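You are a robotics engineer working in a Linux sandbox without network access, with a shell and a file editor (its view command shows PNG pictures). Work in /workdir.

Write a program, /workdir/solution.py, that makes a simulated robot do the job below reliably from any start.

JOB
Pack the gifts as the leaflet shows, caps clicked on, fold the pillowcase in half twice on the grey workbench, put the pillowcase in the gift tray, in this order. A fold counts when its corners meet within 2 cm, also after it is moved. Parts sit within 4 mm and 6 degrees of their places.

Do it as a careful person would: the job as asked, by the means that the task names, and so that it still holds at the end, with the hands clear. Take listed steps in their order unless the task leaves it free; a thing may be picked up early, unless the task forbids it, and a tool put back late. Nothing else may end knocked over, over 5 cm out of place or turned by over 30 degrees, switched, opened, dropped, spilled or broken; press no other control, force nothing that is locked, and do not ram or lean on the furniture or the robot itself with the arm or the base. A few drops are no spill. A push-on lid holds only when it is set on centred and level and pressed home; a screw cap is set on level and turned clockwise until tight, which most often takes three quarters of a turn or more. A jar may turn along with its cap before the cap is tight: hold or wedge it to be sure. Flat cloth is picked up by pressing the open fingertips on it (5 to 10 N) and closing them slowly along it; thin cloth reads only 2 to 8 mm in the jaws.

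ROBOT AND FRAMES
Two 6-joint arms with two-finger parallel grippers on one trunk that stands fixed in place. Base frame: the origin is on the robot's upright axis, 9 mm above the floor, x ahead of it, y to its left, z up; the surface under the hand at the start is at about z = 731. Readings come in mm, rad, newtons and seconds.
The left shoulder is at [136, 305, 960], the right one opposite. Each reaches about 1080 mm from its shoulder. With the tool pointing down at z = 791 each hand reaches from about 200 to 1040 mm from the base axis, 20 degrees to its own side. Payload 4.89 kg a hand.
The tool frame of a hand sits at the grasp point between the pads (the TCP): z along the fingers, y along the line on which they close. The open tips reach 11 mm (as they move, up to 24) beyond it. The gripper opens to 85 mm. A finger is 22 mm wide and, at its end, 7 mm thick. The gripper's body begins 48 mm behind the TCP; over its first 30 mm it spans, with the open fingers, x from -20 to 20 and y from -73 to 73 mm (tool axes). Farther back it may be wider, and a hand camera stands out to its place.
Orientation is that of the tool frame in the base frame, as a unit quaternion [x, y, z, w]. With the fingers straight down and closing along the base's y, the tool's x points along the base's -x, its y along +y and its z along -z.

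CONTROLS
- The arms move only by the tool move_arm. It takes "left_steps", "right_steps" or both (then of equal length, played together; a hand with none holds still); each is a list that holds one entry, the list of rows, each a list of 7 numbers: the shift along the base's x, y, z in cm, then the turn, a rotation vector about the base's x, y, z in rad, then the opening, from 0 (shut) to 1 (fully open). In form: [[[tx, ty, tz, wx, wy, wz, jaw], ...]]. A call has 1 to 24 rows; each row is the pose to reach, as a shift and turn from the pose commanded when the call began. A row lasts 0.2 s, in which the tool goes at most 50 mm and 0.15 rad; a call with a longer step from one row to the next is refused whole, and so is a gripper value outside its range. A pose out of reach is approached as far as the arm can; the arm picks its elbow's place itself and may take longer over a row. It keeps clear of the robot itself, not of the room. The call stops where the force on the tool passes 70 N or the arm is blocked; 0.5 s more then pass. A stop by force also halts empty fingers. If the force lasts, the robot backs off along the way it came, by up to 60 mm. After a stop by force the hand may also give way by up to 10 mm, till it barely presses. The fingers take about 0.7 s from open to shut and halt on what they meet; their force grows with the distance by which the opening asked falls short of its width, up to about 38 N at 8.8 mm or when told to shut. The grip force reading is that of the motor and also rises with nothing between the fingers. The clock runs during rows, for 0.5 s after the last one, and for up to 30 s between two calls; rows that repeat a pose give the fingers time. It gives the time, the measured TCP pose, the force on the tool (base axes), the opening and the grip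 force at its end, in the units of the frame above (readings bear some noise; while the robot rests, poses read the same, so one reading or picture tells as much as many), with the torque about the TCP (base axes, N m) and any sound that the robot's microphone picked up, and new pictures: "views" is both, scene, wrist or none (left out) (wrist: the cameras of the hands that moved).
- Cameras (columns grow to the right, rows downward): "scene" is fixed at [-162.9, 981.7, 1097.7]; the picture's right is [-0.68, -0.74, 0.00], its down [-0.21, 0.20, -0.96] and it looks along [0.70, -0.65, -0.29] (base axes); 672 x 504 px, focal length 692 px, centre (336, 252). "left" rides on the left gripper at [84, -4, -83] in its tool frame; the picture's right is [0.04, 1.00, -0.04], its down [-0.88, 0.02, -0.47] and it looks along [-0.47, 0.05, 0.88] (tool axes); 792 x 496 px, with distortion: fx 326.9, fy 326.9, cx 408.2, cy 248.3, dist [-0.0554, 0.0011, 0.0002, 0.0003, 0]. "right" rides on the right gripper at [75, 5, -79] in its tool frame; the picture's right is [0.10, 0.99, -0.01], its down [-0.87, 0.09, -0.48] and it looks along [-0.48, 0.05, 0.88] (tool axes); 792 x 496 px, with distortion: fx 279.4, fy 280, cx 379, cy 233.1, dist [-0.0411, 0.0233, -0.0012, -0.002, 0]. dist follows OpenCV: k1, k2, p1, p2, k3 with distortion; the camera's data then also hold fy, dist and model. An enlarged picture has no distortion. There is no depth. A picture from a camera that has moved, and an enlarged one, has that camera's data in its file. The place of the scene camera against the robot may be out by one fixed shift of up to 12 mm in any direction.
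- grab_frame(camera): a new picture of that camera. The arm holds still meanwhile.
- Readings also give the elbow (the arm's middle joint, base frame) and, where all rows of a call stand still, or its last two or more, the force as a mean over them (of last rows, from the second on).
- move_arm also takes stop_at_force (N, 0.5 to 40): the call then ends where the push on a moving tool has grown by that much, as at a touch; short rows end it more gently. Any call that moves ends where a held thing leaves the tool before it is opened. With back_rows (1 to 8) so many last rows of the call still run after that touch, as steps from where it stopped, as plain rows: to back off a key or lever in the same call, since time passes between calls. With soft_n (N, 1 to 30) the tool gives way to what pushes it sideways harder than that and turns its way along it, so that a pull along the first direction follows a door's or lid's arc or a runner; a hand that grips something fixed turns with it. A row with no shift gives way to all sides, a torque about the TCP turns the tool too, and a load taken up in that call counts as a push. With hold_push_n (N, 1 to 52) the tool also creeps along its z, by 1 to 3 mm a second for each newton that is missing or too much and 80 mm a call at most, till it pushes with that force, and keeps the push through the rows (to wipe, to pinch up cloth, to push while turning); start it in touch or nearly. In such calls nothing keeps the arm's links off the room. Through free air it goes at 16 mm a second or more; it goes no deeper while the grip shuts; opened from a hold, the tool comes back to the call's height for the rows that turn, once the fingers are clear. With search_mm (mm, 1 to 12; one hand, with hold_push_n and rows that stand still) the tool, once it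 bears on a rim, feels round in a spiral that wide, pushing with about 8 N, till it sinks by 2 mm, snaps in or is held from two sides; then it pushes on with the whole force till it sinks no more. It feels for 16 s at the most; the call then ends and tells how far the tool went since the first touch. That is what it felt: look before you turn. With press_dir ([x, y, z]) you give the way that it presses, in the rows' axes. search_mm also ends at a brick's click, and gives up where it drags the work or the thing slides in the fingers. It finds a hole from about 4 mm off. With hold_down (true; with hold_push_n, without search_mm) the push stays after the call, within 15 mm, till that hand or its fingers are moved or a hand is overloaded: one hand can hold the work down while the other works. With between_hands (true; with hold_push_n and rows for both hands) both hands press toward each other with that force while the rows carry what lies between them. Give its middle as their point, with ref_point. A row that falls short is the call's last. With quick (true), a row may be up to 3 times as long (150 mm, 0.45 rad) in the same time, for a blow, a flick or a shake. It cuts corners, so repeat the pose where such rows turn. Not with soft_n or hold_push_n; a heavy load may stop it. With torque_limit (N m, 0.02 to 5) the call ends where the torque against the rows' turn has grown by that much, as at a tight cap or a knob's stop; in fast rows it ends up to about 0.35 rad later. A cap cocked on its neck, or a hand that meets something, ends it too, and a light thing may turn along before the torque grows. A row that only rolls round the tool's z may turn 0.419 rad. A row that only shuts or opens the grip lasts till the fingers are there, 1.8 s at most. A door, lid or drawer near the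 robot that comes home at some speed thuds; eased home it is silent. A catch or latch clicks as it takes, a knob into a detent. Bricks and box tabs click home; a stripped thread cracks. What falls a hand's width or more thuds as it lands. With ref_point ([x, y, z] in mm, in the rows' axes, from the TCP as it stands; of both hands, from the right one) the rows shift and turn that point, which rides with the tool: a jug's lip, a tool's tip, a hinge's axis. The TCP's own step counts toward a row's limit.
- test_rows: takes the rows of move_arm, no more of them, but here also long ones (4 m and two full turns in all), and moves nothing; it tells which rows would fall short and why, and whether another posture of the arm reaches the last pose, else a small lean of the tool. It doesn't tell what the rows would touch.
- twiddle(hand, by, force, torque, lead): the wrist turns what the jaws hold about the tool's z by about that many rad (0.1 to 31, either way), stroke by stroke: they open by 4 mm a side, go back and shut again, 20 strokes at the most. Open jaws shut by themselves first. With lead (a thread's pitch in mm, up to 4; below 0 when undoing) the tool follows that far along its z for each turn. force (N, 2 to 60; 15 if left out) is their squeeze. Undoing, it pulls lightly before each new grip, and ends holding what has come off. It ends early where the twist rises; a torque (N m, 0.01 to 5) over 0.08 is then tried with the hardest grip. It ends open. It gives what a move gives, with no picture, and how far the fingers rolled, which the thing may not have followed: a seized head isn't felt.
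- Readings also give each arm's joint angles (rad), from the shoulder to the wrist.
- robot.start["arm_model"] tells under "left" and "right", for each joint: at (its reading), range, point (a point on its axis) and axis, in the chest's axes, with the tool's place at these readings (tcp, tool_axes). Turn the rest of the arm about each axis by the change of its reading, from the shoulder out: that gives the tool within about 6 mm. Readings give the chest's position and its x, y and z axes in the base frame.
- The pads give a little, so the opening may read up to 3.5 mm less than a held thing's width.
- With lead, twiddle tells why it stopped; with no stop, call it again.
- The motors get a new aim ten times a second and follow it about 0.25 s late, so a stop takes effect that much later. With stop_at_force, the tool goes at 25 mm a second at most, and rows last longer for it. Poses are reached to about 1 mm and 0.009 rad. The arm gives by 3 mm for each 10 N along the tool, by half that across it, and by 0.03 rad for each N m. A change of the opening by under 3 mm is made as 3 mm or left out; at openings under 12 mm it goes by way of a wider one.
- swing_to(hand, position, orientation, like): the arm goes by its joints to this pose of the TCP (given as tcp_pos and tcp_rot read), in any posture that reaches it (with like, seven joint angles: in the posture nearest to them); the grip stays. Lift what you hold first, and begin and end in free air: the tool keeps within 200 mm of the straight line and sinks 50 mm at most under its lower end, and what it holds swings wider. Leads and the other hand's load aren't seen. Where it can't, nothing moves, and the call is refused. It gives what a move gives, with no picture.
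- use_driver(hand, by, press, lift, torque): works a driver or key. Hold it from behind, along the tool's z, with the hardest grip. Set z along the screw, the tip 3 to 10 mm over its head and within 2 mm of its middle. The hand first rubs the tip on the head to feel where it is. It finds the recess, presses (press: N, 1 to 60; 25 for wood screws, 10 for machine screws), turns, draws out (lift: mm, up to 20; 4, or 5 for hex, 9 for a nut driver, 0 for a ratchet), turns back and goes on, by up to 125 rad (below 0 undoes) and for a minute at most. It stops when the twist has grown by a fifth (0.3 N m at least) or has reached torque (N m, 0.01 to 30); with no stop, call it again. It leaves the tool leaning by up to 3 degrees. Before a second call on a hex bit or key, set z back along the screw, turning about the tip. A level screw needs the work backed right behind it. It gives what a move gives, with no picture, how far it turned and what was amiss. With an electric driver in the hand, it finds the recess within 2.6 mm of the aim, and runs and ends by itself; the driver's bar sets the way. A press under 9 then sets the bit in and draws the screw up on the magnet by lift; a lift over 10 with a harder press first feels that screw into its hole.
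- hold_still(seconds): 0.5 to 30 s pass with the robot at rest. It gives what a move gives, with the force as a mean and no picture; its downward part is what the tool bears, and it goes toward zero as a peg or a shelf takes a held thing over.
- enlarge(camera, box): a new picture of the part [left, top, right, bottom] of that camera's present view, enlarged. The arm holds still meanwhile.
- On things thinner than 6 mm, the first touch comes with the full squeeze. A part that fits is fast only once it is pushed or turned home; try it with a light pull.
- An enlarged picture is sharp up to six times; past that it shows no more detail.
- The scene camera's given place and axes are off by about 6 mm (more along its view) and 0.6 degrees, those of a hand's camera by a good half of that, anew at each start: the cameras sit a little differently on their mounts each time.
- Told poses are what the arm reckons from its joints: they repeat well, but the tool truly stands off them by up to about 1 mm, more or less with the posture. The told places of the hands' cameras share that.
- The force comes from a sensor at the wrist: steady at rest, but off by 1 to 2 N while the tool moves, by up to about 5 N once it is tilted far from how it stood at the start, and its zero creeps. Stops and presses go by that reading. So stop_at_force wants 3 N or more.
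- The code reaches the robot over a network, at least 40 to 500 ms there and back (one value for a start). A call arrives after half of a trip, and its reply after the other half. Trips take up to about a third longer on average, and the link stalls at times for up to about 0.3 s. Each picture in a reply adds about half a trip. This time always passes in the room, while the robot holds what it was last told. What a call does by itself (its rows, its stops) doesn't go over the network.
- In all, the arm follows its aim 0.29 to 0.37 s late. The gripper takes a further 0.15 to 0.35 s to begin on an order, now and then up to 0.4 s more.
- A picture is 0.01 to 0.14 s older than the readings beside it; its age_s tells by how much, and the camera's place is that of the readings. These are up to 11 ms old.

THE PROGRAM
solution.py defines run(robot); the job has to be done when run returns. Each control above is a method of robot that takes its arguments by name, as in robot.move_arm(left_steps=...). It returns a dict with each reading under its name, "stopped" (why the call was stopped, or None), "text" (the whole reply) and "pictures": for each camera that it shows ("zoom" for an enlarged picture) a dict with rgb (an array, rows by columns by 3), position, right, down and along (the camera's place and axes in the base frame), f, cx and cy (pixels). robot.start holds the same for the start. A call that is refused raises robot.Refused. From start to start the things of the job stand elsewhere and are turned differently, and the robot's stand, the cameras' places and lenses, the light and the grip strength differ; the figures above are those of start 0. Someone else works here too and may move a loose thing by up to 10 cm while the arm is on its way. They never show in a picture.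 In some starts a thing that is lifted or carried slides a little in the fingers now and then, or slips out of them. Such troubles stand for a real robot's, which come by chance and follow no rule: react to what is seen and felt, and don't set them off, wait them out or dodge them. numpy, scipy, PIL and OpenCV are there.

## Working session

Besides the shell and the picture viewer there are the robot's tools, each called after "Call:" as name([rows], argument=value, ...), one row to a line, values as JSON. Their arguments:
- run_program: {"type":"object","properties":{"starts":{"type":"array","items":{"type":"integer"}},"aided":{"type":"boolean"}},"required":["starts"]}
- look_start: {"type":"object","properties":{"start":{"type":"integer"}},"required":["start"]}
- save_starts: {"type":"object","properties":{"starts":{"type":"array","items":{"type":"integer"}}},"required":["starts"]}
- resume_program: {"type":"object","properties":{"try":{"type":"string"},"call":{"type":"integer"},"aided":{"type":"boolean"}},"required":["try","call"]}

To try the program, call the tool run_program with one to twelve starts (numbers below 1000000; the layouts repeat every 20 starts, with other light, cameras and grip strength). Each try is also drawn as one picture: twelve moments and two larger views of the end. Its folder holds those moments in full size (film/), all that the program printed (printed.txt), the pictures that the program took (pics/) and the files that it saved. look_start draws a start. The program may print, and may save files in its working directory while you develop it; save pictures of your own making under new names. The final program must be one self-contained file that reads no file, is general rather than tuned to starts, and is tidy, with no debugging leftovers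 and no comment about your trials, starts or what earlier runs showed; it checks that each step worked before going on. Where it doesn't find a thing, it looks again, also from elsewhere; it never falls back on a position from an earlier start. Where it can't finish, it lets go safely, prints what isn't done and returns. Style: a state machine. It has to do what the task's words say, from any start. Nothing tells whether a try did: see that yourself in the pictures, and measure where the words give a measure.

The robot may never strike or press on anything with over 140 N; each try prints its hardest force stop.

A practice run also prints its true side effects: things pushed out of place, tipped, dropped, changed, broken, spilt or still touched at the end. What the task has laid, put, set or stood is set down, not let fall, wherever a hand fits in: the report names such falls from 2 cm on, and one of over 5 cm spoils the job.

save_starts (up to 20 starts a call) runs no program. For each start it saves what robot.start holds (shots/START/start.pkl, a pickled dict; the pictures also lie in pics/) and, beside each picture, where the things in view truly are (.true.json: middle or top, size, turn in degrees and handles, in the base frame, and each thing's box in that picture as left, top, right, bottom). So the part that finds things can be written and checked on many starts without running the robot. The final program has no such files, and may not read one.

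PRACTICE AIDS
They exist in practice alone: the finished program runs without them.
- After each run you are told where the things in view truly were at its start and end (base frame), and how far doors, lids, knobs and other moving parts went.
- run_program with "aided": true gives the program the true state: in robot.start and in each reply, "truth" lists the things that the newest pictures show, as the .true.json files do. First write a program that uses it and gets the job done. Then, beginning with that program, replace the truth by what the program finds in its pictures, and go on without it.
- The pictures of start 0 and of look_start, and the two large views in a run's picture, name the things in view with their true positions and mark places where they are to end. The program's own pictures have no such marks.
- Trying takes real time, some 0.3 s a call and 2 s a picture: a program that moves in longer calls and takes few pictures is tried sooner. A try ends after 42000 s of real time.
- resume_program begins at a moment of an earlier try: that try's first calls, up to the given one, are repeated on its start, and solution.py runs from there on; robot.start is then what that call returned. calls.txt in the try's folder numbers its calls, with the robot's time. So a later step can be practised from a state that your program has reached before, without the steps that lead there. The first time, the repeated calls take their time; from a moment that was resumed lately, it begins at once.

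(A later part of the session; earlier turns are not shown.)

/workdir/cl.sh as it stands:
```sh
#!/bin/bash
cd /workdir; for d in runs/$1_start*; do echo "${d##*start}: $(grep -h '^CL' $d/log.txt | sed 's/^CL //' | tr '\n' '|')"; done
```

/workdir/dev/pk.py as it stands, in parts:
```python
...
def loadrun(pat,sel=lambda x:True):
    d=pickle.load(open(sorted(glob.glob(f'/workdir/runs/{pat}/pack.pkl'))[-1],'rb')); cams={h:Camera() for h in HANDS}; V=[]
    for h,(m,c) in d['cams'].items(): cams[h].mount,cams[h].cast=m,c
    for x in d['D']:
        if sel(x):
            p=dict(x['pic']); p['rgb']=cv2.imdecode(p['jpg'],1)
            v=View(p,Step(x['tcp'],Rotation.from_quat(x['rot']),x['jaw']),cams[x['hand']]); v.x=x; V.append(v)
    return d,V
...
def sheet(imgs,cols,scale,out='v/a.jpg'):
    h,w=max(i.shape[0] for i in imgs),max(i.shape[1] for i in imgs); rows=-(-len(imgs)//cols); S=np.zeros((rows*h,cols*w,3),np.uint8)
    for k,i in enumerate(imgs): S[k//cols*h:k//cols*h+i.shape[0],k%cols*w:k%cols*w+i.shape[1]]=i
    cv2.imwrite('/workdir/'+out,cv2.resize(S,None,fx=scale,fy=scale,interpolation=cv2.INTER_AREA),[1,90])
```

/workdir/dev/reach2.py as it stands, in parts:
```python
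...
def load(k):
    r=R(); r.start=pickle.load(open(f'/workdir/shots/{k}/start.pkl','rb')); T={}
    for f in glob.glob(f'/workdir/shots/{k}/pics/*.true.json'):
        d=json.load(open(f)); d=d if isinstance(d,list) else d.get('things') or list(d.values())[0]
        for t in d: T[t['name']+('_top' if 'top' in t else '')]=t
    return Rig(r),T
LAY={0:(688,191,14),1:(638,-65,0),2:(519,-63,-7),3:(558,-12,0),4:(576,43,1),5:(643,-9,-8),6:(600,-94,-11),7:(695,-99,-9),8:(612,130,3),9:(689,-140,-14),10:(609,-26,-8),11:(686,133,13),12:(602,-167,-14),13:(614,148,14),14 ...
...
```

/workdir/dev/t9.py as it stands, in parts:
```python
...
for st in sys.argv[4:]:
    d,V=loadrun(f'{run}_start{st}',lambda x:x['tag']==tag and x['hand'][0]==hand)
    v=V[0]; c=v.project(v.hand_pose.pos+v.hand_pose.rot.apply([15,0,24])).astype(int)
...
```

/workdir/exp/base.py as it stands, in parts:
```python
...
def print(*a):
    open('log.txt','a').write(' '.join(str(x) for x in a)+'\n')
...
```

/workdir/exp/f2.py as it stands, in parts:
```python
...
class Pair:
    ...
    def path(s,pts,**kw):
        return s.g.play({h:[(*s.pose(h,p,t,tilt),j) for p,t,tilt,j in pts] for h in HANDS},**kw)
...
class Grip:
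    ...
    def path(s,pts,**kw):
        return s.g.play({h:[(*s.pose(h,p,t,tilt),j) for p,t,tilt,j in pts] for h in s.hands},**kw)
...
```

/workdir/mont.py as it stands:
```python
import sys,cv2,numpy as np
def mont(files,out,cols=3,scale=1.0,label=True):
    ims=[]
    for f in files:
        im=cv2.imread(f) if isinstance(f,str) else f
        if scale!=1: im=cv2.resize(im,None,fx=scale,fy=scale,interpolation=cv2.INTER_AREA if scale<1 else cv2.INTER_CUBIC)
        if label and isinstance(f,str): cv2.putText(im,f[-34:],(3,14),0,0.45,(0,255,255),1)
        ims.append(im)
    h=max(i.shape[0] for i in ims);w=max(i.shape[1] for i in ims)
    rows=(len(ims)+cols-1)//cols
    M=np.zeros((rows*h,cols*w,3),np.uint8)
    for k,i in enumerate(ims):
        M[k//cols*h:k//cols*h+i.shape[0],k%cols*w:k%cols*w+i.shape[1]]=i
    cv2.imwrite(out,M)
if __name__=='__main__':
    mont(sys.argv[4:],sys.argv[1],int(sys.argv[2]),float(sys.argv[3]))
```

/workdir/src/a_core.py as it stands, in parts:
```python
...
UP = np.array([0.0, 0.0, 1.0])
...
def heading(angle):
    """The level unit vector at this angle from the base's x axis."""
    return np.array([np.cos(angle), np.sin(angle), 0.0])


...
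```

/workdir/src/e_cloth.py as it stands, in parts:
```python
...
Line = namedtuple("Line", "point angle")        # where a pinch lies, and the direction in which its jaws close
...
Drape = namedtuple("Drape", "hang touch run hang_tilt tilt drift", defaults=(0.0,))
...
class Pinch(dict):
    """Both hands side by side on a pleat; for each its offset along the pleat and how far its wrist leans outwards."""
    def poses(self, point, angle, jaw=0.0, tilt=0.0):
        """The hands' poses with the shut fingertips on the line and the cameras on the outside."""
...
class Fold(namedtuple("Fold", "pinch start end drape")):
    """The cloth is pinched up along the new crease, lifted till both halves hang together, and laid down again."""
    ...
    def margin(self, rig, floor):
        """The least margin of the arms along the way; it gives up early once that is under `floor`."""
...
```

Call:
run_program(starts=[0,1,3,4,5,8,11,13,14,15,17,19], aided=true)

```text
start 0: the program ran to its end; ended at 193 s after 81 calls; force stops 0; side effects: none; picture: runs/048_start0/film.png
truly, at the start (base frame, mm): pillow mist bottle middle [692.0, 629.0, 791.0], turned -49.0 degrees; sleep balm jar middle [500.0, 507.0, 761.0], turned 4.0 degrees; lavender oil bottle middle [606.0, 560.0, 779.0], turned 139.0 degrees; white spray cap middle [718.0, 522.0, 753.0], turned -111.0 degrees; balm lid middle [599.0, 443.0, 747.0], turned 126.0 degrees; pillowcase middle [688.0, 191.0, 731.0], its own corners [[452.0, 298.0, 732.0], [520.0, 4.0, 732.0], [914.0, 90.0, 733.0], [846.0, 383.0, 732.0]], 100% lying open; grey workbench top [865.0, 203.0, 731.0], turned -76.0 degrees; gift tray top [715.0, -178.0, 735.0], turned -76.0 degrees; small gift board middle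 [616.0, 522.0, 735.0], turned -65.0 degrees
truly, at the end (base frame, mm): pillow mist bottle middle [692.0, 629.0, 791.0], turned -49.0 degrees; sleep balm jar middle [500.0, 507.0, 761.0], turned 4.0 degrees; lavender oil bottle middle [606.0, 560.0, 779.0], turned 139.0 degrees; white spray cap middle [718.0, 522.0, 753.0], turned -111.0 degrees; balm lid middle [599.0, 443.0, 747.0], turned 126.0 degrees; pillowcase middle [650.0, -188.0, 741.0], its own corners [[743.0, -251.0, 739.0], [754.0, -247.0, 737.0], [765.0, -255.0, 736.0], [712.0, -247.0, 740.0]], 28% lying open; grey workbench top [865.0, 203.0, 731.0], turned -76.0 degrees; gift tray top [715.0, -178.0, 735.0], turned -76.0 degrees; gift tray middle [753.0, -169.0, 751.0], turned -76.0 degrees

start 1: the program ran to its end; ended at 184 s after 81 calls; force stops 0; side effects: none; picture: runs/048_start1/film.png
truly, at the start (base frame, mm): pillow mist bottle middle [639.0, 324.0, 788.0], turned 152.0 degrees; sleep balm jar middle [489.0, 311.0, 761.0], turned -63.0 degrees; lavender oil bottle middle [625.0, 209.0, 777.0], turned -41.0 degrees; white spray cap middle [753.0, 229.0, 753.0], turned 15.0 degrees; balm lid middle [709.0, 295.0, 747.0], turned -1.0 degrees; pillowcase middle [638.0, -65.0, 732.0], its own corners [[434.0, 94.0, 732.0], [431.0, -208.0, 732.0], [833.0, -218.0, 733.0], [837.0, 84.0, 732.0]], 100% lying open; grey workbench top [812.0, -96.0, 731.0], turned -90.0 degrees; gift tray top [579.0, -430.0, 735.0], turned -90.0 degrees; small gift board middle [622.0, 269.0, 735.0], turned -110.0 degrees; gift tray middle [616.0, -430.0, 750.0], turned -90.0 degrees; gift set leaflet middle [1009.0, -68.0, 858.0], turned -85.0 degrees
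truly, at the end (base frame, mm): pillow mist bottle middle [639.0, 324.0, 788.0], turned 152.0 degrees; sleep balm jar middle [489.0, 311.0, 761.0], turned -63.0 degrees; lavender oil bottle middle [625.0, 209.0, 777.0], turned -41.0 degrees; white spray cap middle [753.0, 229.0, 753.0], turned 15.0 degrees; balm lid middle [709.0, 295.0, 747.0], turned -1.0 degrees; pillowcase middle [532.0, -423.0, 741.0], its own corners [[611.0, -498.0, 739.0], [608.0, -527.0, 738.0], [614.0, -528.0, 736.0], [571.0, -480.0, 739.0]], 28% lying open; grey workbench top [812.0, -96.0, 731.0], turned -90.0 degrees; gift tray top [579.0, -430.0, 735.0], turned -90.0 degrees; gift tray middle [616.0, -430.0, 750.0], turned -90.0 degrees

start 3: the program ran to its end; ended at 198 s after 81 calls; force stops 0; side effects: none; picture: runs/048_start3/film.png
truly, at the start (base frame, mm): pillow mist bottle middle [657.0, 317.0, 798.0], turned -26.0 degrees; sleep balm jar middle [437.0, 303.0, 767.0], turned 163.0 degrees; lavender oil bottle middle [507.0, 359.0, 786.0], turned -45.0 degrees; white spray cap middle [639.0, 359.0, 758.0], turned -110.0 degrees; balm lid middle [490.0, 230.0, 752.0], turned 162.0 degrees; pillowcase middle [558.0, -12.0, 737.0], its own corners [[353.0, 146.0, 737.0], [351.0, -156.0, 737.0], [754.0, -163.0, 738.0], [756.0, 138.0, 737.0]], 100% lying open; grey workbench top [732.0, -41.0, 736.0], turned -90.0 degrees; gift tray top [497.0, -377.0, 740.0], turned -90.0 degrees; small gift board middle [562.0, 317.0, 740.0], turned -63.0 degrees; gift tray middle [539.0, -377.0, 757.0], turned -90.0 degrees
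truly, at the end (base frame, mm): pillow mist bottle middle [657.0, 317.0, 798.0], turned -26.0 degrees; sleep balm jar middle [437.0, 303.0, 767.0], turned 163.0 degrees; lavender oil bottle middle [507.0, 359.0, 786.0], turned -45.0 degrees; white spray cap middle [639.0, 359.0, 758.0], turned -110.0 degrees; balm lid middle [490.0, 230.0, 752.0], turned 162.0 degrees; pillowcase middle [428.0, -371.0, 747.0], its own corners [[520.0, -442.0, 743.0], [520.0, -453.0, 741.0], [509.0, -467.0, 741.0], [472.0, -450.0, 746.0]], 25% lying open; grey workbench top [732.0, -41.0, 736.0], turned -90.0 degrees; gift tray top [497.0, -377.0, 740.0], turned -90.0 degrees; gift tray middle [539.0, -377.0, 757.0], turned -90.0 degrees

start 4: the program ran to its end; ended at 202 s after 91 calls; force stops 0; side effects: none; picture: runs/048_start4/film.png
truly, at the start (base frame, mm): pillow mist bottle middle [480.0, 418.0, 795.0], turned -55.0 degrees; sleep balm jar middle [420.0, 324.0, 759.0], turned -165.0 degrees; lavender oil bottle middle [671.0, 408.0, 784.0], turned -78.0 degrees; white spray cap middle [567.0, 419.0, 759.0], turned 160.0 degrees; balm lid middle [593.0, 349.0, 754.0], turned -82.0 degrees; pillowcase middle [576.0, 43.0, 738.0], its own corners [[369.0, 198.0, 739.0], [372.0, -104.0, 739.0], [774.0, -105.0, 740.0], [772.0, 196.0, 739.0]], 100% lying open; grey workbench top [751.0, 16.0, 738.0], turned -89.0 degrees; gift tray top [525.0, -323.0, 742.0], turned -89.0 degrees; gift tray middle [562.0, -323.0, 757.0], turned -89.0 degrees; small gift board middle [555.0, 390.0, 742.0], turned -106.0 degrees; gift set leaflet middle [945.0, 4.0, 875.0], turned -80.0 degrees
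truly, at the end (base frame, mm): pillow mist bottle middle [480.0, 418.0, 795.0], turned -55.0 degrees; sleep balm jar middle [420.0, 324.0, 759.0], turned -165.0 degrees; lavender oil bottle middle [671.0, 408.0, 784.0], turned -78.0 degrees; white spray cap middle [567.0, 419.0, 759.0], turned 160.0 degrees; balm lid middle [593.0, 349.0, 754.0], turned -82.0 degrees; pillowcase middle [440.0, -317.0, 754.0], its own corners [[522.0, -371.0, 747.0], [531.0, -383.0, 744.0], [530.0, -396.0, 742.0], [503.0, -379.0, 748.0]], 19% lying open; grey workbench top [751.0, 16.0, 738.0], turned -89.0 degrees; gift tray top [520.0, -323.0, 742.0], turned -89.0 degrees; gift tray middle [558.0, -322.0, 757.0], turned -89.0 degrees

start 5: the program ran to its end; ended at 216 s after 81 calls; force stops 0; side effects: none; picture: runs/048_start5/film.png
truly, at the start (base frame, mm): pillow mist bottle middle [761.0, 227.0, 813.0], turned 27.0 degrees; sleep balm jar middle [575.0, 310.0, 781.0], turned -104.0 degrees; lavender oil bottle middle [538.0, 277.0, 800.0], turned -2.0 degrees; white spray cap middle [668.0, 425.0, 762.0], turned -10.0 degrees; balm lid middle [750.0, 346.0, 765.0], turned -46.0 degrees; pillowcase middle [643.0, -9.0, 749.0], its own corners [[462.0, 176.0, 749.0], [418.0, -122.0, 749.0], [815.0, -187.0, 751.0], [860.0, 111.0, 749.0]], 100% lying open; grey workbench top [811.0, -63.0, 748.0], turned -98.0 degrees; gift tray top [529.0, -362.0, 753.0], turned -98.0 degrees; small gift board middle [652.0, 311.0, 752.0], turned -101.0 degrees; gift tray middle [572.0, -368.0, 770.0], turned -98.0 degrees
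truly, at the end (base frame, mm): pillow mist bottle middle [761.0, 227.0, 813.0], turned 27.0 degrees; sleep balm jar middle [575.0, 310.0, 781.0], turned -104.0 degrees; lavender oil bottle middle [538.0, 277.0, 800.0], turned -2.0 degrees; white spray cap middle [668.0, 425.0, 762.0], turned -10.0 degrees; balm lid middle [750.0, 346.0, 765.0], turned -46.0 degrees; pillowcase middle [464.0, -356.0, 757.0], its own corners [[525.0, -453.0, 757.0], [524.0, -466.0, 755.0], [539.0, -460.0, 753.0], [482.0, -448.0, 759.0]], 28% lying open; grey workbench top [811.0, -63.0, 748.0], turned -98.0 degrees; gift tray top [529.0, -362.0, 753.0], turned -98.0 degrees; gift tray middle [572.0, -368.0, 770.0], turned -98.0 degrees

start 8: the program ran to its end; ended at 177 s after 81 calls; force stops 0; side effects: none; picture: runs/048_start8/film.png
truly, at the start (base frame, mm): pillow mist bottle middle [598.0, 461.0, 810.0], turned 132.0 degrees; sleep balm jar middle [416.0, 514.0, 777.0], turned -55.0 degrees; lavender oil bottle middle [451.0, 429.0, 798.0], turned -88.0 degrees; white spray cap middle [553.0, 418.0, 772.0], turned -125.0 degrees; balm lid middle [656.0, 378.0, 766.0], turned 75.0 degrees; pillowcase middle [612.0, 130.0, 750.0], its own corners [[399.0, 278.0, 750.0], [412.0, -23.0, 750.0], [815.0, -11.0, 752.0], [802.0, 290.0, 750.0]], 100% lying open; grey workbench top [787.0, 110.0, 750.0], turned -87.0 degrees; gift tray top [570.0, -237.0, 753.0], turned -87.0 degrees; small gift board middle [560.0, 448.0, 754.0], turned -95.0 degrees; gift tray middle [610.0, -235.0, 769.0], turned -87.0 degrees
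truly, at the end (base frame, mm): pillow mist bottle middle [598.0, 461.0, 810.0], turned 132.0 degrees; sleep balm jar middle [416.0, 514.0, 777.0], turned -55.0 degrees; lavender oil bottle middle [451.0, 429.0, 798.0], turned -88.0 degrees; white spray cap middle [553.0, 418.0, 772.0], turned -125.0 degrees; balm lid middle [656.0, 378.0, 766.0], turned 75.0 degrees; pillowcase middle [499.0, -233.0, 762.0], its own corners [[576.0, -305.0, 759.0], [591.0, -315.0, 756.0], [587.0, -329.0, 754.0], [547.0, -298.0, 759.0]], 25% lying open; grey workbench top [787.0, 110.0, 750.0], turned -87.0 degrees; gift tray top [570.0, -237.0, 753.0], turned -87.0 degrees; gift tray middle [610.0, -235.0, 769.0], turned -87.0 degrees

start 11: the program ran to its end; ended at 150 s after 65 calls; force stops 1, the hardest at 76 N; side effects: gt case is still touched; picture: runs/048_start11/film.png
truly, at the start (base frame, mm): pillow mist bottle middle [687.0, 474.0, 788.0], turned 19.0 degrees; sleep balm jar middle [471.0, 454.0, 760.0], turned -93.0 degrees; lavender oil bottle middle [604.0, 486.0, 777.0], turned 39.0 degrees; white spray cap middle [451.0, 379.0, 752.0], turned -112.0 degrees; balm lid middle [565.0, 427.0, 747.0], turned -178.0 degrees; pillowcase middle [686.0, 133.0, 731.0], its own corners [[451.0, 242.0, 731.0], [515.0, -52.0, 731.0], [910.0, 28.0, 733.0], [846.0, 323.0, 731.0]], 100% lying open; grey workbench top [862.0, 142.0, 731.0], turned -77.0 degrees; gift tray top [709.0, -236.0, 734.0], turned -77.0 degrees; small gift board middle [577.0, 457.0, 735.0], turned -77.0 degrees; gift tray middle [746.0, -228.0, 749.0], turned -77.0 degrees
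truly, at the end (base frame, mm): pillow mist bottle middle [687.0, 474.0, 788.0], turned 19.0 degrees; sleep balm jar middle [471.0, 454.0, 760.0], turned -93.0 degrees; lavender oil bottle middle [604.0, 486.0, 777.0], turned 39.0 degrees; white spray cap middle [451.0, 379.0, 752.0], turned -112.0 degrees; balm lid middle [565.0, 427.0, 747.0], turned -178.0 degrees; pillowcase middle [536.0, 118.0, 736.0], its own corners [[590.0, 19.0, 735.0], [591.0, 18.0, 732.0], [587.0, 10.0, 731.0], [572.0, 19.0, 737.0]], 25% lying open; grey workbench top [862.0, 142.0, 731.0], turned -77.0 degrees; gift tray top [709.0, -236.0, 734.0], turned -77.0 degrees; small gift board middle [577.0, 457.0, 735.0], turned -77.0 degrees; gift tray middle [746.0, -228.0, 749.0], turned -77.0 degrees

start 13: the program ran to its end; ended at 186 s after 81 calls; force stops 0; side effects: none; picture: runs/048_start13/film.png
truly, at the start (base frame, mm): pillow mist bottle middle [616.0, 467.0, 796.0], turned 94.0 degrees; sleep balm jar middle [378.0, 436.0, 765.0], turned -8.0 degrees; lavender oil bottle middle [450.0, 527.0, 784.0], turned -128.0 degrees; white spray cap middle [457.0, 462.0, 756.0], turned -153.0 degrees; balm lid middle [496.0, 393.0, 746.0], turned -2.0 degrees; pillowcase middle [614.0, 148.0, 734.0], its own corners [[378.0, 253.0, 734.0], [448.0, -41.0, 734.0], [841.0, 48.0, 735.0], [771.0, 341.0, 734.0]], 100% lying open; grey workbench top [791.0, 161.0, 733.0], turned -76.0 degrees; gift tray top [641.0, -221.0, 737.0], turned -76.0 degrees; small gift board middle [493.0, 489.0, 737.0], turned -68.0 degrees; gift tray middle [682.0, -211.0, 754.0], turned -76.0 degrees
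truly, at the end (base frame, mm): pillow mist bottle middle [616.0, 467.0, 796.0], turned 94.0 degrees; sleep balm jar middle [378.0, 436.0, 765.0], turned -8.0 degrees; lavender oil bottle middle [450.0, 527.0, 784.0], turned -128.0 degrees; white spray cap middle [457.0, 462.0, 756.0], turned -153.0 degrees; balm lid middle [496.0, 393.0, 746.0], turned -2.0 degrees; pillowcase middle [558.0, -238.0, 746.0], its own corners [[654.0, -281.0, 742.0], [663.0, -301.0, 740.0], [677.0, -291.0, 738.0], [626.0, -296.0, 744.0]], 25% lying open; grey workbench top [791.0, 161.0, 733.0], turned -76.0 degrees; gift tray top [641.0, -221.0, 737.0], turned -76.0 degrees; gift tray middle [682.0, -211.0, 754.0], turned -76.0 degrees

start 14: the program ran to its end; ended at 178 s after 81 calls; force stops 0; side effects: none; picture: runs/048_start14/film.png
truly, at the start (base frame, mm): pillow mist bottle middle [717.0, 475.0, 809.0], turned 6.0 degrees; sleep balm jar middle [439.0, 389.0, 776.0], turned 74.0 degrees; lavender oil bottle middle [626.0, 459.0, 797.0], turned 33.0 degrees; white spray cap middle [514.0, 507.0, 772.0], turned -22.0 degrees; balm lid middle [444.0, 532.0, 766.0], turned -106.0 degrees; pillowcase middle [692.0, 160.0, 750.0], its own corners [[456.0, 266.0, 750.0], [524.0, -27.0, 750.0], [917.0, 59.0, 752.0], [849.0, 353.0, 750.0]], 100% lying open; grey workbench top [868.0, 172.0, 750.0], turned -76.0 degrees; gift tray top [720.0, -208.0, 753.0], turned -76.0 degrees; small gift board middle [574.0, 502.0, 754.0], turned -77.0 degrees; gift tray middle [758.0, -199.0, 769.0], turned -76.0 degrees
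truly, at the end (base frame, mm): pillow mist bottle middle [717.0, 475.0, 809.0], turned 6.0 degrees; sleep balm jar middle [439.0, 389.0, 776.0], turned 74.0 degrees; lavender oil bottle middle [626.0, 459.0, 797.0], turned 33.0 degrees; white spray cap middle [514.0, 507.0, 772.0], turned -22.0 degrees; balm lid middle [444.0, 532.0, 766.0], turned -106.0 degrees; pillowcase middle [664.0, -212.0, 760.0], its own corners [[769.0, -269.0, 756.0], [769.0, -261.0, 756.0], [769.0, -272.0, 754.0], [738.0, -287.0, 759.0]], 25% lying open; grey workbench top [868.0, 172.0, 750.0], turned -76.0 degrees; gift tray top [720.0, -208.0, 753.0], turned -76.0 degrees; gift tray middle [758.0, -199.0, 769.0], turned -76.0 degrees

start 15: the program ran to its end; ended at 135 s after 61 calls; force stops 0; side effects: none; picture: runs/048_start15/film.png
truly, at the start (base frame, mm): pillow mist bottle middle [499.0, 318.0, 779.0], turned 36.0 degrees; sleep balm jar middle [786.0, 440.0, 751.0], turned -68.0 degrees; lavender oil bottle middle [582.0, 460.0, 776.0], turned -146.0 degrees; white spray cap middle [630.0, 378.0, 752.0], turned -155.0 degrees; balm lid middle [707.0, 410.0, 746.0], turned 17.0 degrees; pillowcase middle [627.0, 47.0, 731.0], its own corners [[441.0, 227.0, 731.0], [406.0, -73.0, 731.0], [805.0, -124.0, 733.0], [840.0, 175.0, 731.0]], 100% lying open; grey workbench top [797.0, -1.0, 731.0], turned -96.0 degrees; gift tray top [531.0, -309.0, 734.0], turned -96.0 degrees; small gift board middle [637.0, 389.0, 735.0], turned -109.0 degrees; gift tray middle [567.0, -313.0, 749.0], turned -96.0 degrees
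truly, at the end (base frame, mm): pillow mist bottle middle [499.0, 318.0, 779.0], turned 36.0 degrees; sleep balm jar middle [786.0, 440.0, 751.0], turned -68.0 degrees; lavender oil bottle middle [582.0, 460.0, 776.0], turned -146.0 degrees; white spray cap middle [630.0, 378.0, 752.0], turned -155.0 degrees; balm lid middle [707.0, 410.0, 746.0], turned 17.0 degrees; pillowcase middle [534.0, 62.0, 737.0], its own corners [[589.0, -41.0, 735.0], [588.0, -38.0, 733.0], [618.0, -36.0, 731.0], [569.0, -46.0, 736.0]], 28% lying open; grey workbench top [797.0, -1.0, 731.0], turned -96.0 degrees; gift tray top [531.0, -309.0, 734.0], turned -96.0 degrees; small gift board middle [637.0, 389.0, 735.0], turned -109.0 degrees; gift tray middle [567.0, -313.0, 749.0], turned -96.0 degrees

start 17: the program ran to its end; ended at 172 s after 81 calls; force stops 0; side effects: none; picture: runs/048_start17/film.png
truly, at the start (base frame, mm): pillow mist bottle middle [664.0, 523.0, 754.0], turned 122.0 degrees; sleep balm jar middle [415.0, 399.0, 766.0], turned 150.0 degrees; lavender oil bottle middle [636.0, 381.0, 776.0], turned 119.0 degrees; white spray cap middle [501.0, 461.0, 758.0], turned 21.0 degrees; balm lid middle [451.0, 310.0, 751.0], turned -104.0 degrees; pillowcase middle [603.0, 79.0, 735.0], its own corners [[378.0, 207.0, 736.0], [419.0, -92.0, 736.0], [818.0, -43.0, 737.0], [778.0, 256.0, 736.0]], 100% lying open; grey workbench top [780.0, 75.0, 735.0], turned -82.0 degrees; gift tray top [594.0, -291.0, 739.0], turned -82.0 degrees; small gift board middle [494.0, 405.0, 739.0], turned -60.0 degrees; gift tray middle [635.0, -285.0, 755.0], turned -82.0 degrees; gift set leaflet middle [1017.0, -106.0, 862.0], turned -73.0 degrees
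truly, at the end (base frame, mm): pillow mist bottle middle [664.0, 523.0, 754.0], turned 122.0 degrees; sleep balm jar middle [415.0, 399.0, 766.0], turned 150.0 degrees; lavender oil bottle middle [636.0, 381.0, 776.0], turned 119.0 degrees; white spray cap middle [501.0, 461.0, 758.0], turned 21.0 degrees; balm lid middle [451.0, 310.0, 751.0], turned -104.0 degrees; pillowcase middle [534.0, -298.0, 746.0], its own corners [[627.0, -365.0, 745.0], [639.0, -358.0, 741.0], [638.0, -370.0, 740.0], [597.0, -382.0, 744.0]], 27% lying open; grey workbench top [780.0, 75.0, 735.0], turned -82.0 degrees; gift tray top [594.0, -291.0, 739.0], turned -82.0 degrees; gift tray middle [635.0, -285.0, 755.0], turned -82.0 degrees

start 19: the program ran to its end; ended at 112 s after 41 calls; force stops 0; side effects: none; picture: runs/048_start19/film.png
truly, at the start (base frame, mm): pillow mist bottle middle [602.0, 481.0, 747.0], turned 3.0 degrees; sleep balm jar middle [379.0, 308.0, 755.0], turned 33.0 degrees; lavender oil bottle middle [539.0, 437.0, 768.0], turned 25.0 degrees; white spray cap middle [417.0, 389.0, 751.0], turned -164.0 degrees; balm lid middle [474.0, 436.0, 742.0], turned -97.0 degrees; pillowcase middle [576.0, 67.0, 731.0], its own corners [[359.0, 207.0, 731.0], [382.0, -94.0, 731.0], [784.0, -67.0, 732.0], [761.0, 233.0, 731.0]], 100% lying open; grey workbench top [753.0, 52.0, 730.0], turned -85.0 degrees; gift tray top [550.0, -302.0, 734.0], turned -85.0 degrees; small gift board middle [530.0, 344.0, 734.0], turned -90.0 degrees; gift tray middle [587.0, -299.0, 749.0], turned -85.0 degrees
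truly, at the end (base frame, mm): pillow mist bottle middle [602.0, 481.0, 747.0], turned 3.0 degrees; sleep balm jar middle [379.0, 308.0, 755.0], turned 33.0 degrees; lavender oil bottle middle [539.0, 437.0, 768.0], turned 25.0 degrees; white spray cap middle [417.0, 389.0, 751.0], turned -164.0 degrees; balm lid middle [474.0, 436.0, 742.0], turned -97.0 degrees; pillowcase middle [487.0, 80.0, 735.0], its own corners [[604.0, 49.0, 731.0], [559.0, 60.0, 731.0], [560.0, -19.0, 731.0], [551.0, -22.0, 735.0]], 30% lying open; grey workbench top [753.0, 52.0, 730.0], turned -85.0 degrees; small gift board middle [530.0, 344.0, 734.0], turned -90.0 degrees; gift tray middle [587.0, -299.0, 749.0], turned -85.0 degrees
```

```bash
cd /workdir && ./cl.sh 048 | sort -k2
```

```text
1: 0.5 16 0.05|6,1 7,-1|j4/3 14,0 7,1 0,7 G16|j6/4 [36,64 -4,67] 0,3 4,6 -6,10 s4 G23 z24|j7/8 [16,69 -9,102] 11,-2 12,7 22,0 s4 G32 z25|j5/6 [21,50 -4,93] 1,3 -3,10 6,6 s23 G65 z45 x0.94 (0.5, 0.35)|
14: 0.5 16 0.05|7,0 7,-1|j5/3 14,-5 12,-18 5,-11 G22|j6/6 [31,68 19,84] 0,3 5,1 1,1 s3 G26 z24|j5/12 [21,70 -18,103] 13,-8 11,-8 16,-6 s1 G39 z23|j6/12 [27,50 -15,88] 1,3 0,7 3,8 s6 G41 z34 x0.98 (0.5, 0.35)|
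0: 0.5 9 0.05|6,1 8,-2|j6/4 13,-1 9,-2 -1,4 G14|j7/4 [25,66 -9,85] 2,0 6,-3 8,3 s5 G16 z24|j6/4 [14,72 -15,102] 2,1 6,1 12,-2 s6 G29 z27|j9/6 [13,66 -6,113] 5,-7 11,-7 17,-8 s11 G54 z36 x1.00 (0.5, 0.35)|
4: 0.5 9 0.05|miss|miss|7,-2 6,-6|j6/4 11,-1 10,-9 3,3 G14|j6/7 [30,67 15,83] 2,0 2,2 3,2 s3 G15 z32|j7/5 [32,58 18,87] 0,2 6,8 4,11 s5 G23 z41|j8/12 [24,62 27,88] 4,1 4,6 4,3 s5 G32 z53 x0.94 (0.5, 0.35)|
17: 0.5 9 0.15|6,-1 6,-1|j4/3 12,-2 7,-3 1,2 G13|j6/6 [35,65 2,85] 2,0 2,2 4,0 s4 G17 z36|j8/6 [47,57 16,101] 11,-6 16,-7 16,-5 s3 G33 z34|j9/8 [25,56 17,96] -5,0 5,-7 6,-1 s9 G48 z39 x1.03 (0.5, 0.35)|
19: 0.5 9 0.15|7,2 8,-2|j10/4 49,-62 2,-69 3,4 G81|j10/4 [15,77 4,94] 7,-12 10,-13 9,-8 s6 G89 z28|
3: 0.9 16 0.05|6,1 7,-1|j6/3 12,0 10,-2 1,3 G13|j7/4 [31,63 25,76] 4,0 4,2 0,6 s8 G19 z36|j6/5 [24,62 22,96] 11,-3 13,-3 17,-4 s2 G31 z28|j5/11 [29,46 -15,87] 11,-7 8,-1 2,3 s11 G49 z47 x1.06 (0.9, -0.1)|
5: 0.9 16 0.05|6,1 7,0|j4/4 16,-3 11,-2 3,5 G16|j6/6 [27,61 9,88] 0,2 3,5 11,-3 s2 G16 z21|j8/4 [22,61 4,103] 17,2 15,6 15,7 s3 G34 z22|j6/4 [24,46 27,112] 7,-3 8,1 19,-7 s7 G59 z25 x1.09 (0.9, 0.2)|
8: 0.9 9 0.05|5,0 6,-3|j5/4 14,0 8,1 2,8 G15|j6/4 [38,57 11,84] 2,1 3,6 5,4 s3 G17 z26|j10/5 [18,65 6,95] 8,-3 10,3 10,2 s8 G34 z31|j6/5 [30,45 3,90] -2,-6 9,-12 6,1 s16 G51 z51 x1.00 (0.9, 0.35)|
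11: 0.9 9 0.05|6,-1 5,-2|j4/4 11,1 7,1 2,6 G12|j8/4 [35,58 13,87] 4,-1 6,-1 10,-1 s2 G15 z29|j10/8 [35,49 8,84] 7,-5 9,-4 8,1 s7 G19 z41|EXC Trouble('stopped in row 15 (right hand): the force on the tool passed its limit at 76 N (the readings are from after the stop); the commanded pose is  221|
15: 0.9 9 0.15|7,1 6,-2|j4/3 12,-3 8,-2 2,4 G13|j14/6 [43,61 23,94] -4,0 -14,3 13,-4 s8 G23 z28|j12/7 [37,61 24,121] 0,-2 10,-8 20,-13 s6 G50 z27|
13: 0.9 9 0.15|7,1 7,-1|j6/4 14,-2 11,3 0,9 G18|j8/5 [44,58 4,82] 1,3 3,5 6,5 s3 G20 z19|j10/6 [26,65 6,112] 7,-7 4,-1 21,-11 s2 G32 z22|j12/13 [31,50 14,104] 2,-5 7,2 13,-1 s8 G52 z39 x1.07 (0.9, 0.35)|
```

```bash
cd /workdir && cat > dev/t10.py <<'EOF'
import sys; sys.path.insert(0,'dev')
from pk import *
run=sys.argv[1]; tags=sys.argv[2].split(','); I=[]
for st in sys.argv[3:]:
    d,V=loadrun(f'{run}_start{st}')
    for t in tags:
        t,*n=t.split('#'); t,*h=t.split(':'); W=[v for v in V if v.x['tag']==t and v.x['hand'][0]==(h or 'r')[0]]; n=int(n[0]) if n else 0
        if len(W)<=n: I.append(np.zeros((10,10,3),np.uint8)); continue
        v=W[n]; im=v.rgb[...,::-1]
        im=(im[:,120:672] if v.x['zoom'] else im[80:440,190:590]).astype(np.float32); lo,hi=np.percentile(im,[2,99]); im=np.clip((im-lo)/(hi-lo),0,1)*255
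        im=cv2.resize(im.astype(np.uint8),(400,360),interpolation=cv2.INTER_AREA); cv2.putText(im,f"{st} {t}",(5,22),0,.7,(0,255,0),2); I.append(im)
c=len(tags) if len(tags)>2 else 4
sheet(I,c,min(1,1800/400/c))
EOF
python3 dev/t10.py 048 sc,jh,re,sm 1 17 15
```

```text
(no output)
```

View /workdir/v/a.jpg

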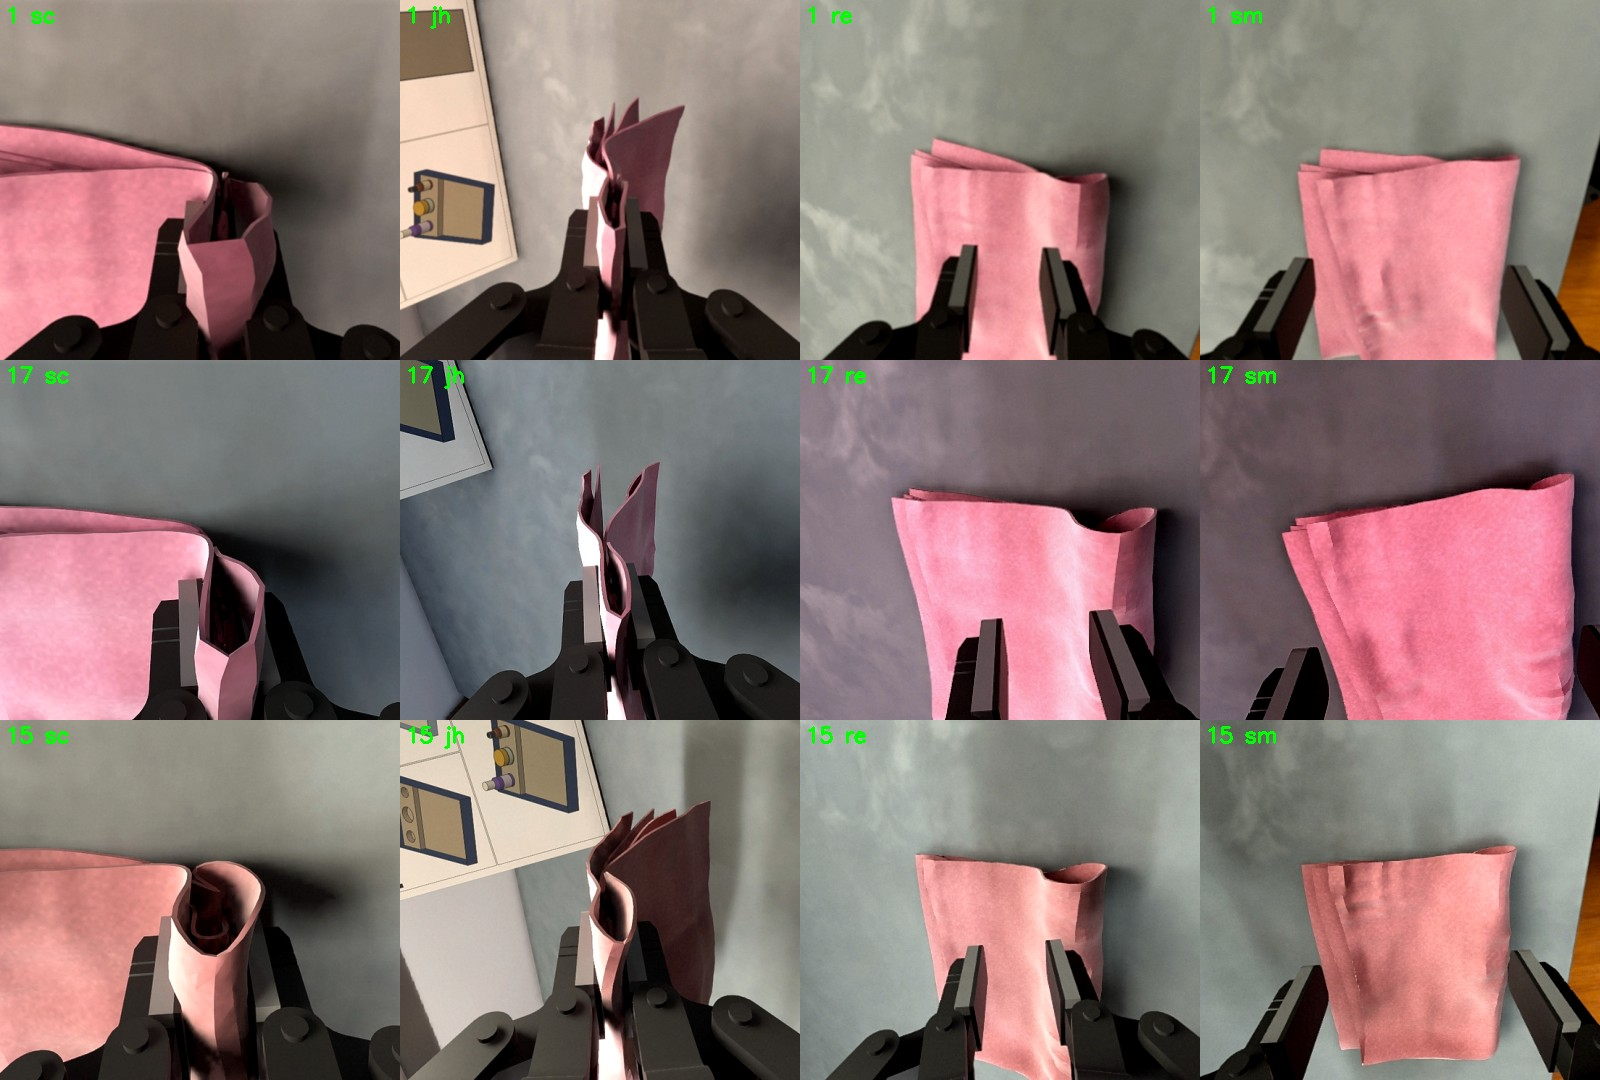

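```bash
cd /workdir && for r in 039; do echo == $r; ./cl.sh $r | sed 's/pleat[^|]*|//; s/\[[^]]*\]//g; s/ z[0-9]* h[0-9]* a[0-9]*//g' | cut -c1-200 | sort -k2; done; grep -A12 "def true_edge" dev/h_k3.py dev/h_k4.py dev/h_lab.py | head -5; grep -h "force on" runs/048_start11/log.txt | cut -c1-300; grep -B3 "force on" runs/048_start11/log.txt | head -3| cut -c1-250
```

```text
== 039
3: -85 scoop 1|m30 f2 12,5 13,8 12,12 G17|j8/10 -3,4 1,7 5,10 G14|re -2,0 3,2 7,8 G19|j9/3 14,3 16,5 14,13 G19|re 30,-10 38,3 50,6 G70|j7/7 54,-4 53,3 49,14 G55|tray 107,29 120,19 176,30 G179|s1.06|
17: -85 scoop 1|m30 f2 14,0 16,4 15,11 G19|j3/3 4,-4 4,0 4,9 G19|re 18,-3 20,3 15,11 G21|j4/4 9,-2 9,3 8,11 G22|re 19,-2 22,4 17,12 G22|j7/8 12,-1 12,5 11,14 G22|tray 62,106 65,112 57,120 G133|s1.03|
14: -92 -6 1|m30 f2 14,1 13,13 9,18 G21|j13/4 -1,-7 3,12 0,18 G28|re 45,-14 49,2 46,8 G49|j4/1 26,-24 34,-4 32,-2 G49|re 43,-25 51,-9 49,-1 G52|j4/4 27,-19 32,-11 26,-2 G45|tray 66,38 76,53 74,61 G96|
5: -92 -6 1|m30 f2 14,3 14,3 10,16 G19|j14/3 -4,2 7,4 6,15 G29|re 82,-40 88,-34 87,-23 G94|j12/1 66,-40 71,-34 73,-23 G81|re 81,-46 84,-36 82,-25 G94|j11/4 68,-43 65,-40 75,-28 G84|tray 11,11 70,85 74
11: 10 -8 0|m30 f2 14,-3 5,3 1,7 G17|j10/5 15,-2 5,5 3,9 G16|re 14,-3 2,3 4,4 G15|j8/5 14,-3 1,2 3,5 G15|re 14,-5 0,0 0,5 G18|j10/5 14,-5 0,1 -1,6 G19|tray 13,-6 -3,0 -4,3 G19|s0.95|
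4: 10 -8 0|miss|m29 f2 13,-2 5,4 0,9 G17|j8/4 17,-1 9,5 6,11 G17|re 22,-7 10,2 16,5 G23|j5/4 23,-8 13,0 21,3 G24|re 22,-8 13,0 22,3 G23|j7/6 22,-9 17,-4 30,0 G30|tray 22,-10 18,-9 61,-23 G66|s0.94|
13: 10 scoop 0|m29 f2 13,14 5,20 1,27 G28|j5/5 16,9 4,17 20,20 G29|re 16,7 1,17 33,12 G36|j9/11 16,4 -6,14 51,9 G57|re 15,2 -7,16 56,5 G65|j8/11 14,0 -7,16 71,2 G79|tray 14,0 -11,14 90,-3 G103|s1.07|
1: 10 scoop 0|m29 f2 17,12 9,26 2,32 G32|j4/4 13,10 14,19 29,21 G36|re 16,8 61,-21 65,-30 G72|j5/7 17,6 65,-18 69,-28 G75|re -52,-141 81,53 107,51 z17 h-691 a21 G250|j1/0 -52,-141 81,53 107,50 z16 h-6
0: 16 scoop 0|m29 f2 11,0 5,8 -1,14 G19|j4/4 9,1 14,10 13,14 G20|re 8,3 34,-15 27,-9 G37|j5/10 5,5 39,-13 32,-6 G42|re 7,4 67,-31 63,-20 G74|j9/4 6,4 79,-30 73,-20 G84|tray 2,3 110,-57 128,-107 G167|s
19: 16 scoop 0|m29 f2 12,-1 11,4 4,9 G13|j9/8 17,0 33,1 28,6 G33|re 16,0 39,-10 36,-3 G40|j5/5 18,0 44,-8 41,-2 G45|re 17,-2 45,-10 43,3 G46|j10/4 17,7 49,0 48,13 G50|tray 97,-96 24,-168 119,-56 G173|
8: 4 -14 0|m28 f2 12,1 5,4 -4,11 G19|j9/4 12,1 5,4 2,11 G15|re 11,1 1,3 13,5 G15|j8/4 11,2 -1,5 11,9 G15|re 16,0 -1,5 12,11 G18|j8/4 18,0 2,5 16,10 G19|tray 12,5 -5,9 12,9 G18|s1.00|
15: 4 -14 0|m29 f2 14,-4 6,-2 1,3 G15|j7/4 21,-8 5,-1 4,6 G23|re 25,-12 10,-2 9,6 G28|j9/4 32,-9 24,-1 27,6 G34|re 30,-12 24,-4 26,3 G32|j4/3 35,-15 32,-7 37,0 G38|tray 33,-13 31,-5 61,-21 G65|s0.93|
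dev/h_lab.py:def true_edge(s,y=0):
dev/h_lab.py-    b=s.spy.truth['grey workbench_top']; N=np.radians(b['yaw'])-np.pi/2; e=np.array(b['top'])+heading(N)*b['size'][1]/2; l=heading(N-np.pi/2)
dev/h_lab.py-    return Line(e+l*(y-e[1])/l[1],N)
dev/h_lab.py-def peek(s,tag):
dev/h_lab.py-    s.shot(tag,['right']); s.rep(tag)
  [65] t=150.4 real=800 {'hold_push_n': 9} l:[486.5, 154.5, 753.5] F[2.5, -1.1, 18.2] T[0.02, -0.28, 0.01] o44.5 g4.7 r:[498.4, 20.1, 748.1] F[-34.1, -11.2, 19.1] T[-0.06, 1.08, -0.05] o50.0 g21.1 row 15 (right hand): the force on the tool passed its limit at 76 N (the readin {'stops so far': '1, th
CL EXC Trouble('stopped in row 15 (right hand): the force on the tool passed its limit at 76 N (the readings are from after the stop); the commanded pose is  221
  [62] t=144.0 real=779  l:[525.9, 162.7, 835.0] F[0.2, 0.2, 0.7] T[-0.03, 0.04, 0.01] o85.3 g0.0 r:[552.9, 30.8, 835.0] F[-0.2, -0.6, -0.8] T[0.08, 0.0, -0.01] o85.3 g0.0  
  [63] t=145.4 real=780  l:[491.0, 155.8, 777.9] F[0.1, 0.0, 0.1] T[-0.01, 0.01, 0.0] o85.3 g0.0 r:[517.9, 23.8, 777.8] F[0.4, 0.2, -0.7] T[-0.02, 0.05, 0.02] o85.3 g0.0  
  [64] t=146.8 real=784  l:[488.6, 155.2, 753.6] F[0.0, 0.2, 0.7] T[-0.03, 0.01, 0.01] o85.3 g0.0 r:[515.6, 23.2, 753.4] F[-0.2, -0.4, 0.1] T[0.07, -0.05, -0.01] o85.3 g0.0  
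```

```bash
cd /workdir && cat > dev/reach7.py <<'EOF'
from reach2 import *
for k,(x,y,a) in LAY.items():
    a=np.radians(a); c=np.array([x,y,735.]); A,L=heading(a),heading(a+np.pi/2); out=[]
    pinch=Pinch(left=(-129,0),right=(129,0))
    for sd in (1,-1):
        best=(-999,)
        for turn in (90,80,70):
            for back,side,ht,t in itertools.product((50,20,-10),(-25,25,-70),(.5,.2,0),(.5,.3)):
                an=a+np.pi-np.radians(turn)*sd; mid=c-A*back+L*side
                f=Fold(pinch,Line(c,a+np.pi),Line(mid+heading(an)*102,an),Drape(205,205,250,ht,t)); m=f.margin(rig,best[0])
                if m>best[0]: best=(round(m),turn,back,side,ht,t)
                if best[0]>15: break
            if best[0]>5: break
        out.append(best)
    for t in np.arange(1.0,0,-.05):
        ok=[side for side in range(-220,101,20) if rig.margin(Pinch(right=(-15,0),left=(-170,0)).poses(c-A*(221-5)+L*side-UP*15,a+np.pi,40,t))>3]
        if len(ok)>5: out.append('%.2f %d..%d'%(t,ok[0],ok[-1])); break
    print(k,out)
EOF
cd dev && python3 reach7.py; python3 - <<'EOF'
import pickle
d=pickle.load(open('/workdir/runs/048_start3/pack.pkl','rb')); print(d['truth']['grey workbench_top'], d['truth']['pillowcase'])
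EOF
```

```text
0 [(24, 90, 50, -70, 0.5, 0.3), (-100, 90, 50, -25, 0.5, 0.5), '0.80 -220..-120']
1 [(35, 90, 50, -25, 0.5, 0.5), (7, 90, 50, -70, 0.2, 0.5), '0.70 -160..100']
2 [(30, 90, 50, -25, 0.5, 0.3), (33, 90, 50, 25, 0.5, 0.3), '0.70 -140..0']
3 [(35, 90, 50, -25, 0.5, 0.3), (23, 90, 50, 25, 0.5, 0.3), '0.70 -160..0']
4 [(34, 90, 50, -70, 0.5, 0.3), (19, 90, 50, -25, 0.5, 0.3), '0.70 -220..-40']
5 [(6, 90, 50, -70, 0.5, 0.3), (36, 90, 50, -25, 0.5, 0.3), '0.70 -220..40']
6 [(31, 90, 50, -70, 0.5, 0.3), (34, 90, 50, 25, 0.5, 0.3), '0.70 -160..80']
7 [(23, 80, 50, 25, 0.5, 0.5), (21, 90, 50, 25, 0.5, 0.3), '0.85 -40..100']
8 [(13, 90, 50, 25, 0.2, 0.5), (28, 90, 50, -25, 0.5, 0.5), '0.70 -220..-100']
9 [(10, 70, 50, 25, 0.5, 0.5), (27, 90, 50, 25, 0.5, 0.3), '0.85 -20..100']
10 [(17, 90, 50, -70, 0.5, 0.3), (28, 90, 50, -25, 0.5, 0.3), '0.70 -220..20']
11 [(26, 90, 50, -25, 0.5, 0.3), (16, 80, 50, -70, 0.5, 0.3), '0.80 -220..-120']
12 [(12, 90, 50, -25, 0.5, 0.3), (9, 90, 50, 25, 0.5, 0.3), '0.70 -120..100']
13 [(20, 90, 50, -25, 0.5, 0.3), (16, 90, 50, 25, 0.5, 0.3), '0.70 -220..-40']
14 [(18, 90, 50, -25, 0.5, 0.3), (12, 70, 50, -70, 0.5, 0.3), '0.80 -220..-100']
15 [(12, 90, 50, 25, 0, 0.5), (35, 90, 50, -25, 0.5, 0.5), '0.70 -220..-40']
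16 [(27, 80, 50, -25, 0.5, 0.3), (25, 90, 50, -25, 0.5, 0.5), '0.70 -220..-20']
17 [(27, 90, 50, -25, 0.5, 0.3), (20, 90, 50, 25, 0.5, 0.3), '0.70 -220..-20']
18 [(29, 90, 50, -25, 0.5, 0.3), (32, 90, 50, 25, 0.5, 0.3), '0.75 -140..-40']
19 [(19, 90, 50, -25, 0.5, 0.3), (34, 90, 50, 25, 0.5, 0.3), '0.70 -220..-40']
{'name': 'grey workbench', 'top': [732.0, -41.0, 736.0], 'size': [1190.0, 800.0], 'yaw': -90.0} {'name': 'pillowcase', 'centre': [428.0, -371.0, 747.0], 'corners': [[520.0, -453.0, 741.0], [496.0, -268.0, 744.0], [365.0, -285.0, 758.0], [373.0, -478.0, 741.0]], 'top_z': 790.0, 'own_corners': [[520.0, -442.0, 743.0], [520.0, -453.0, 741.0], [509.0, -467.0, 741.0], [472.0, -450.0, 746.0]], 'lies_open': 0.25}
```

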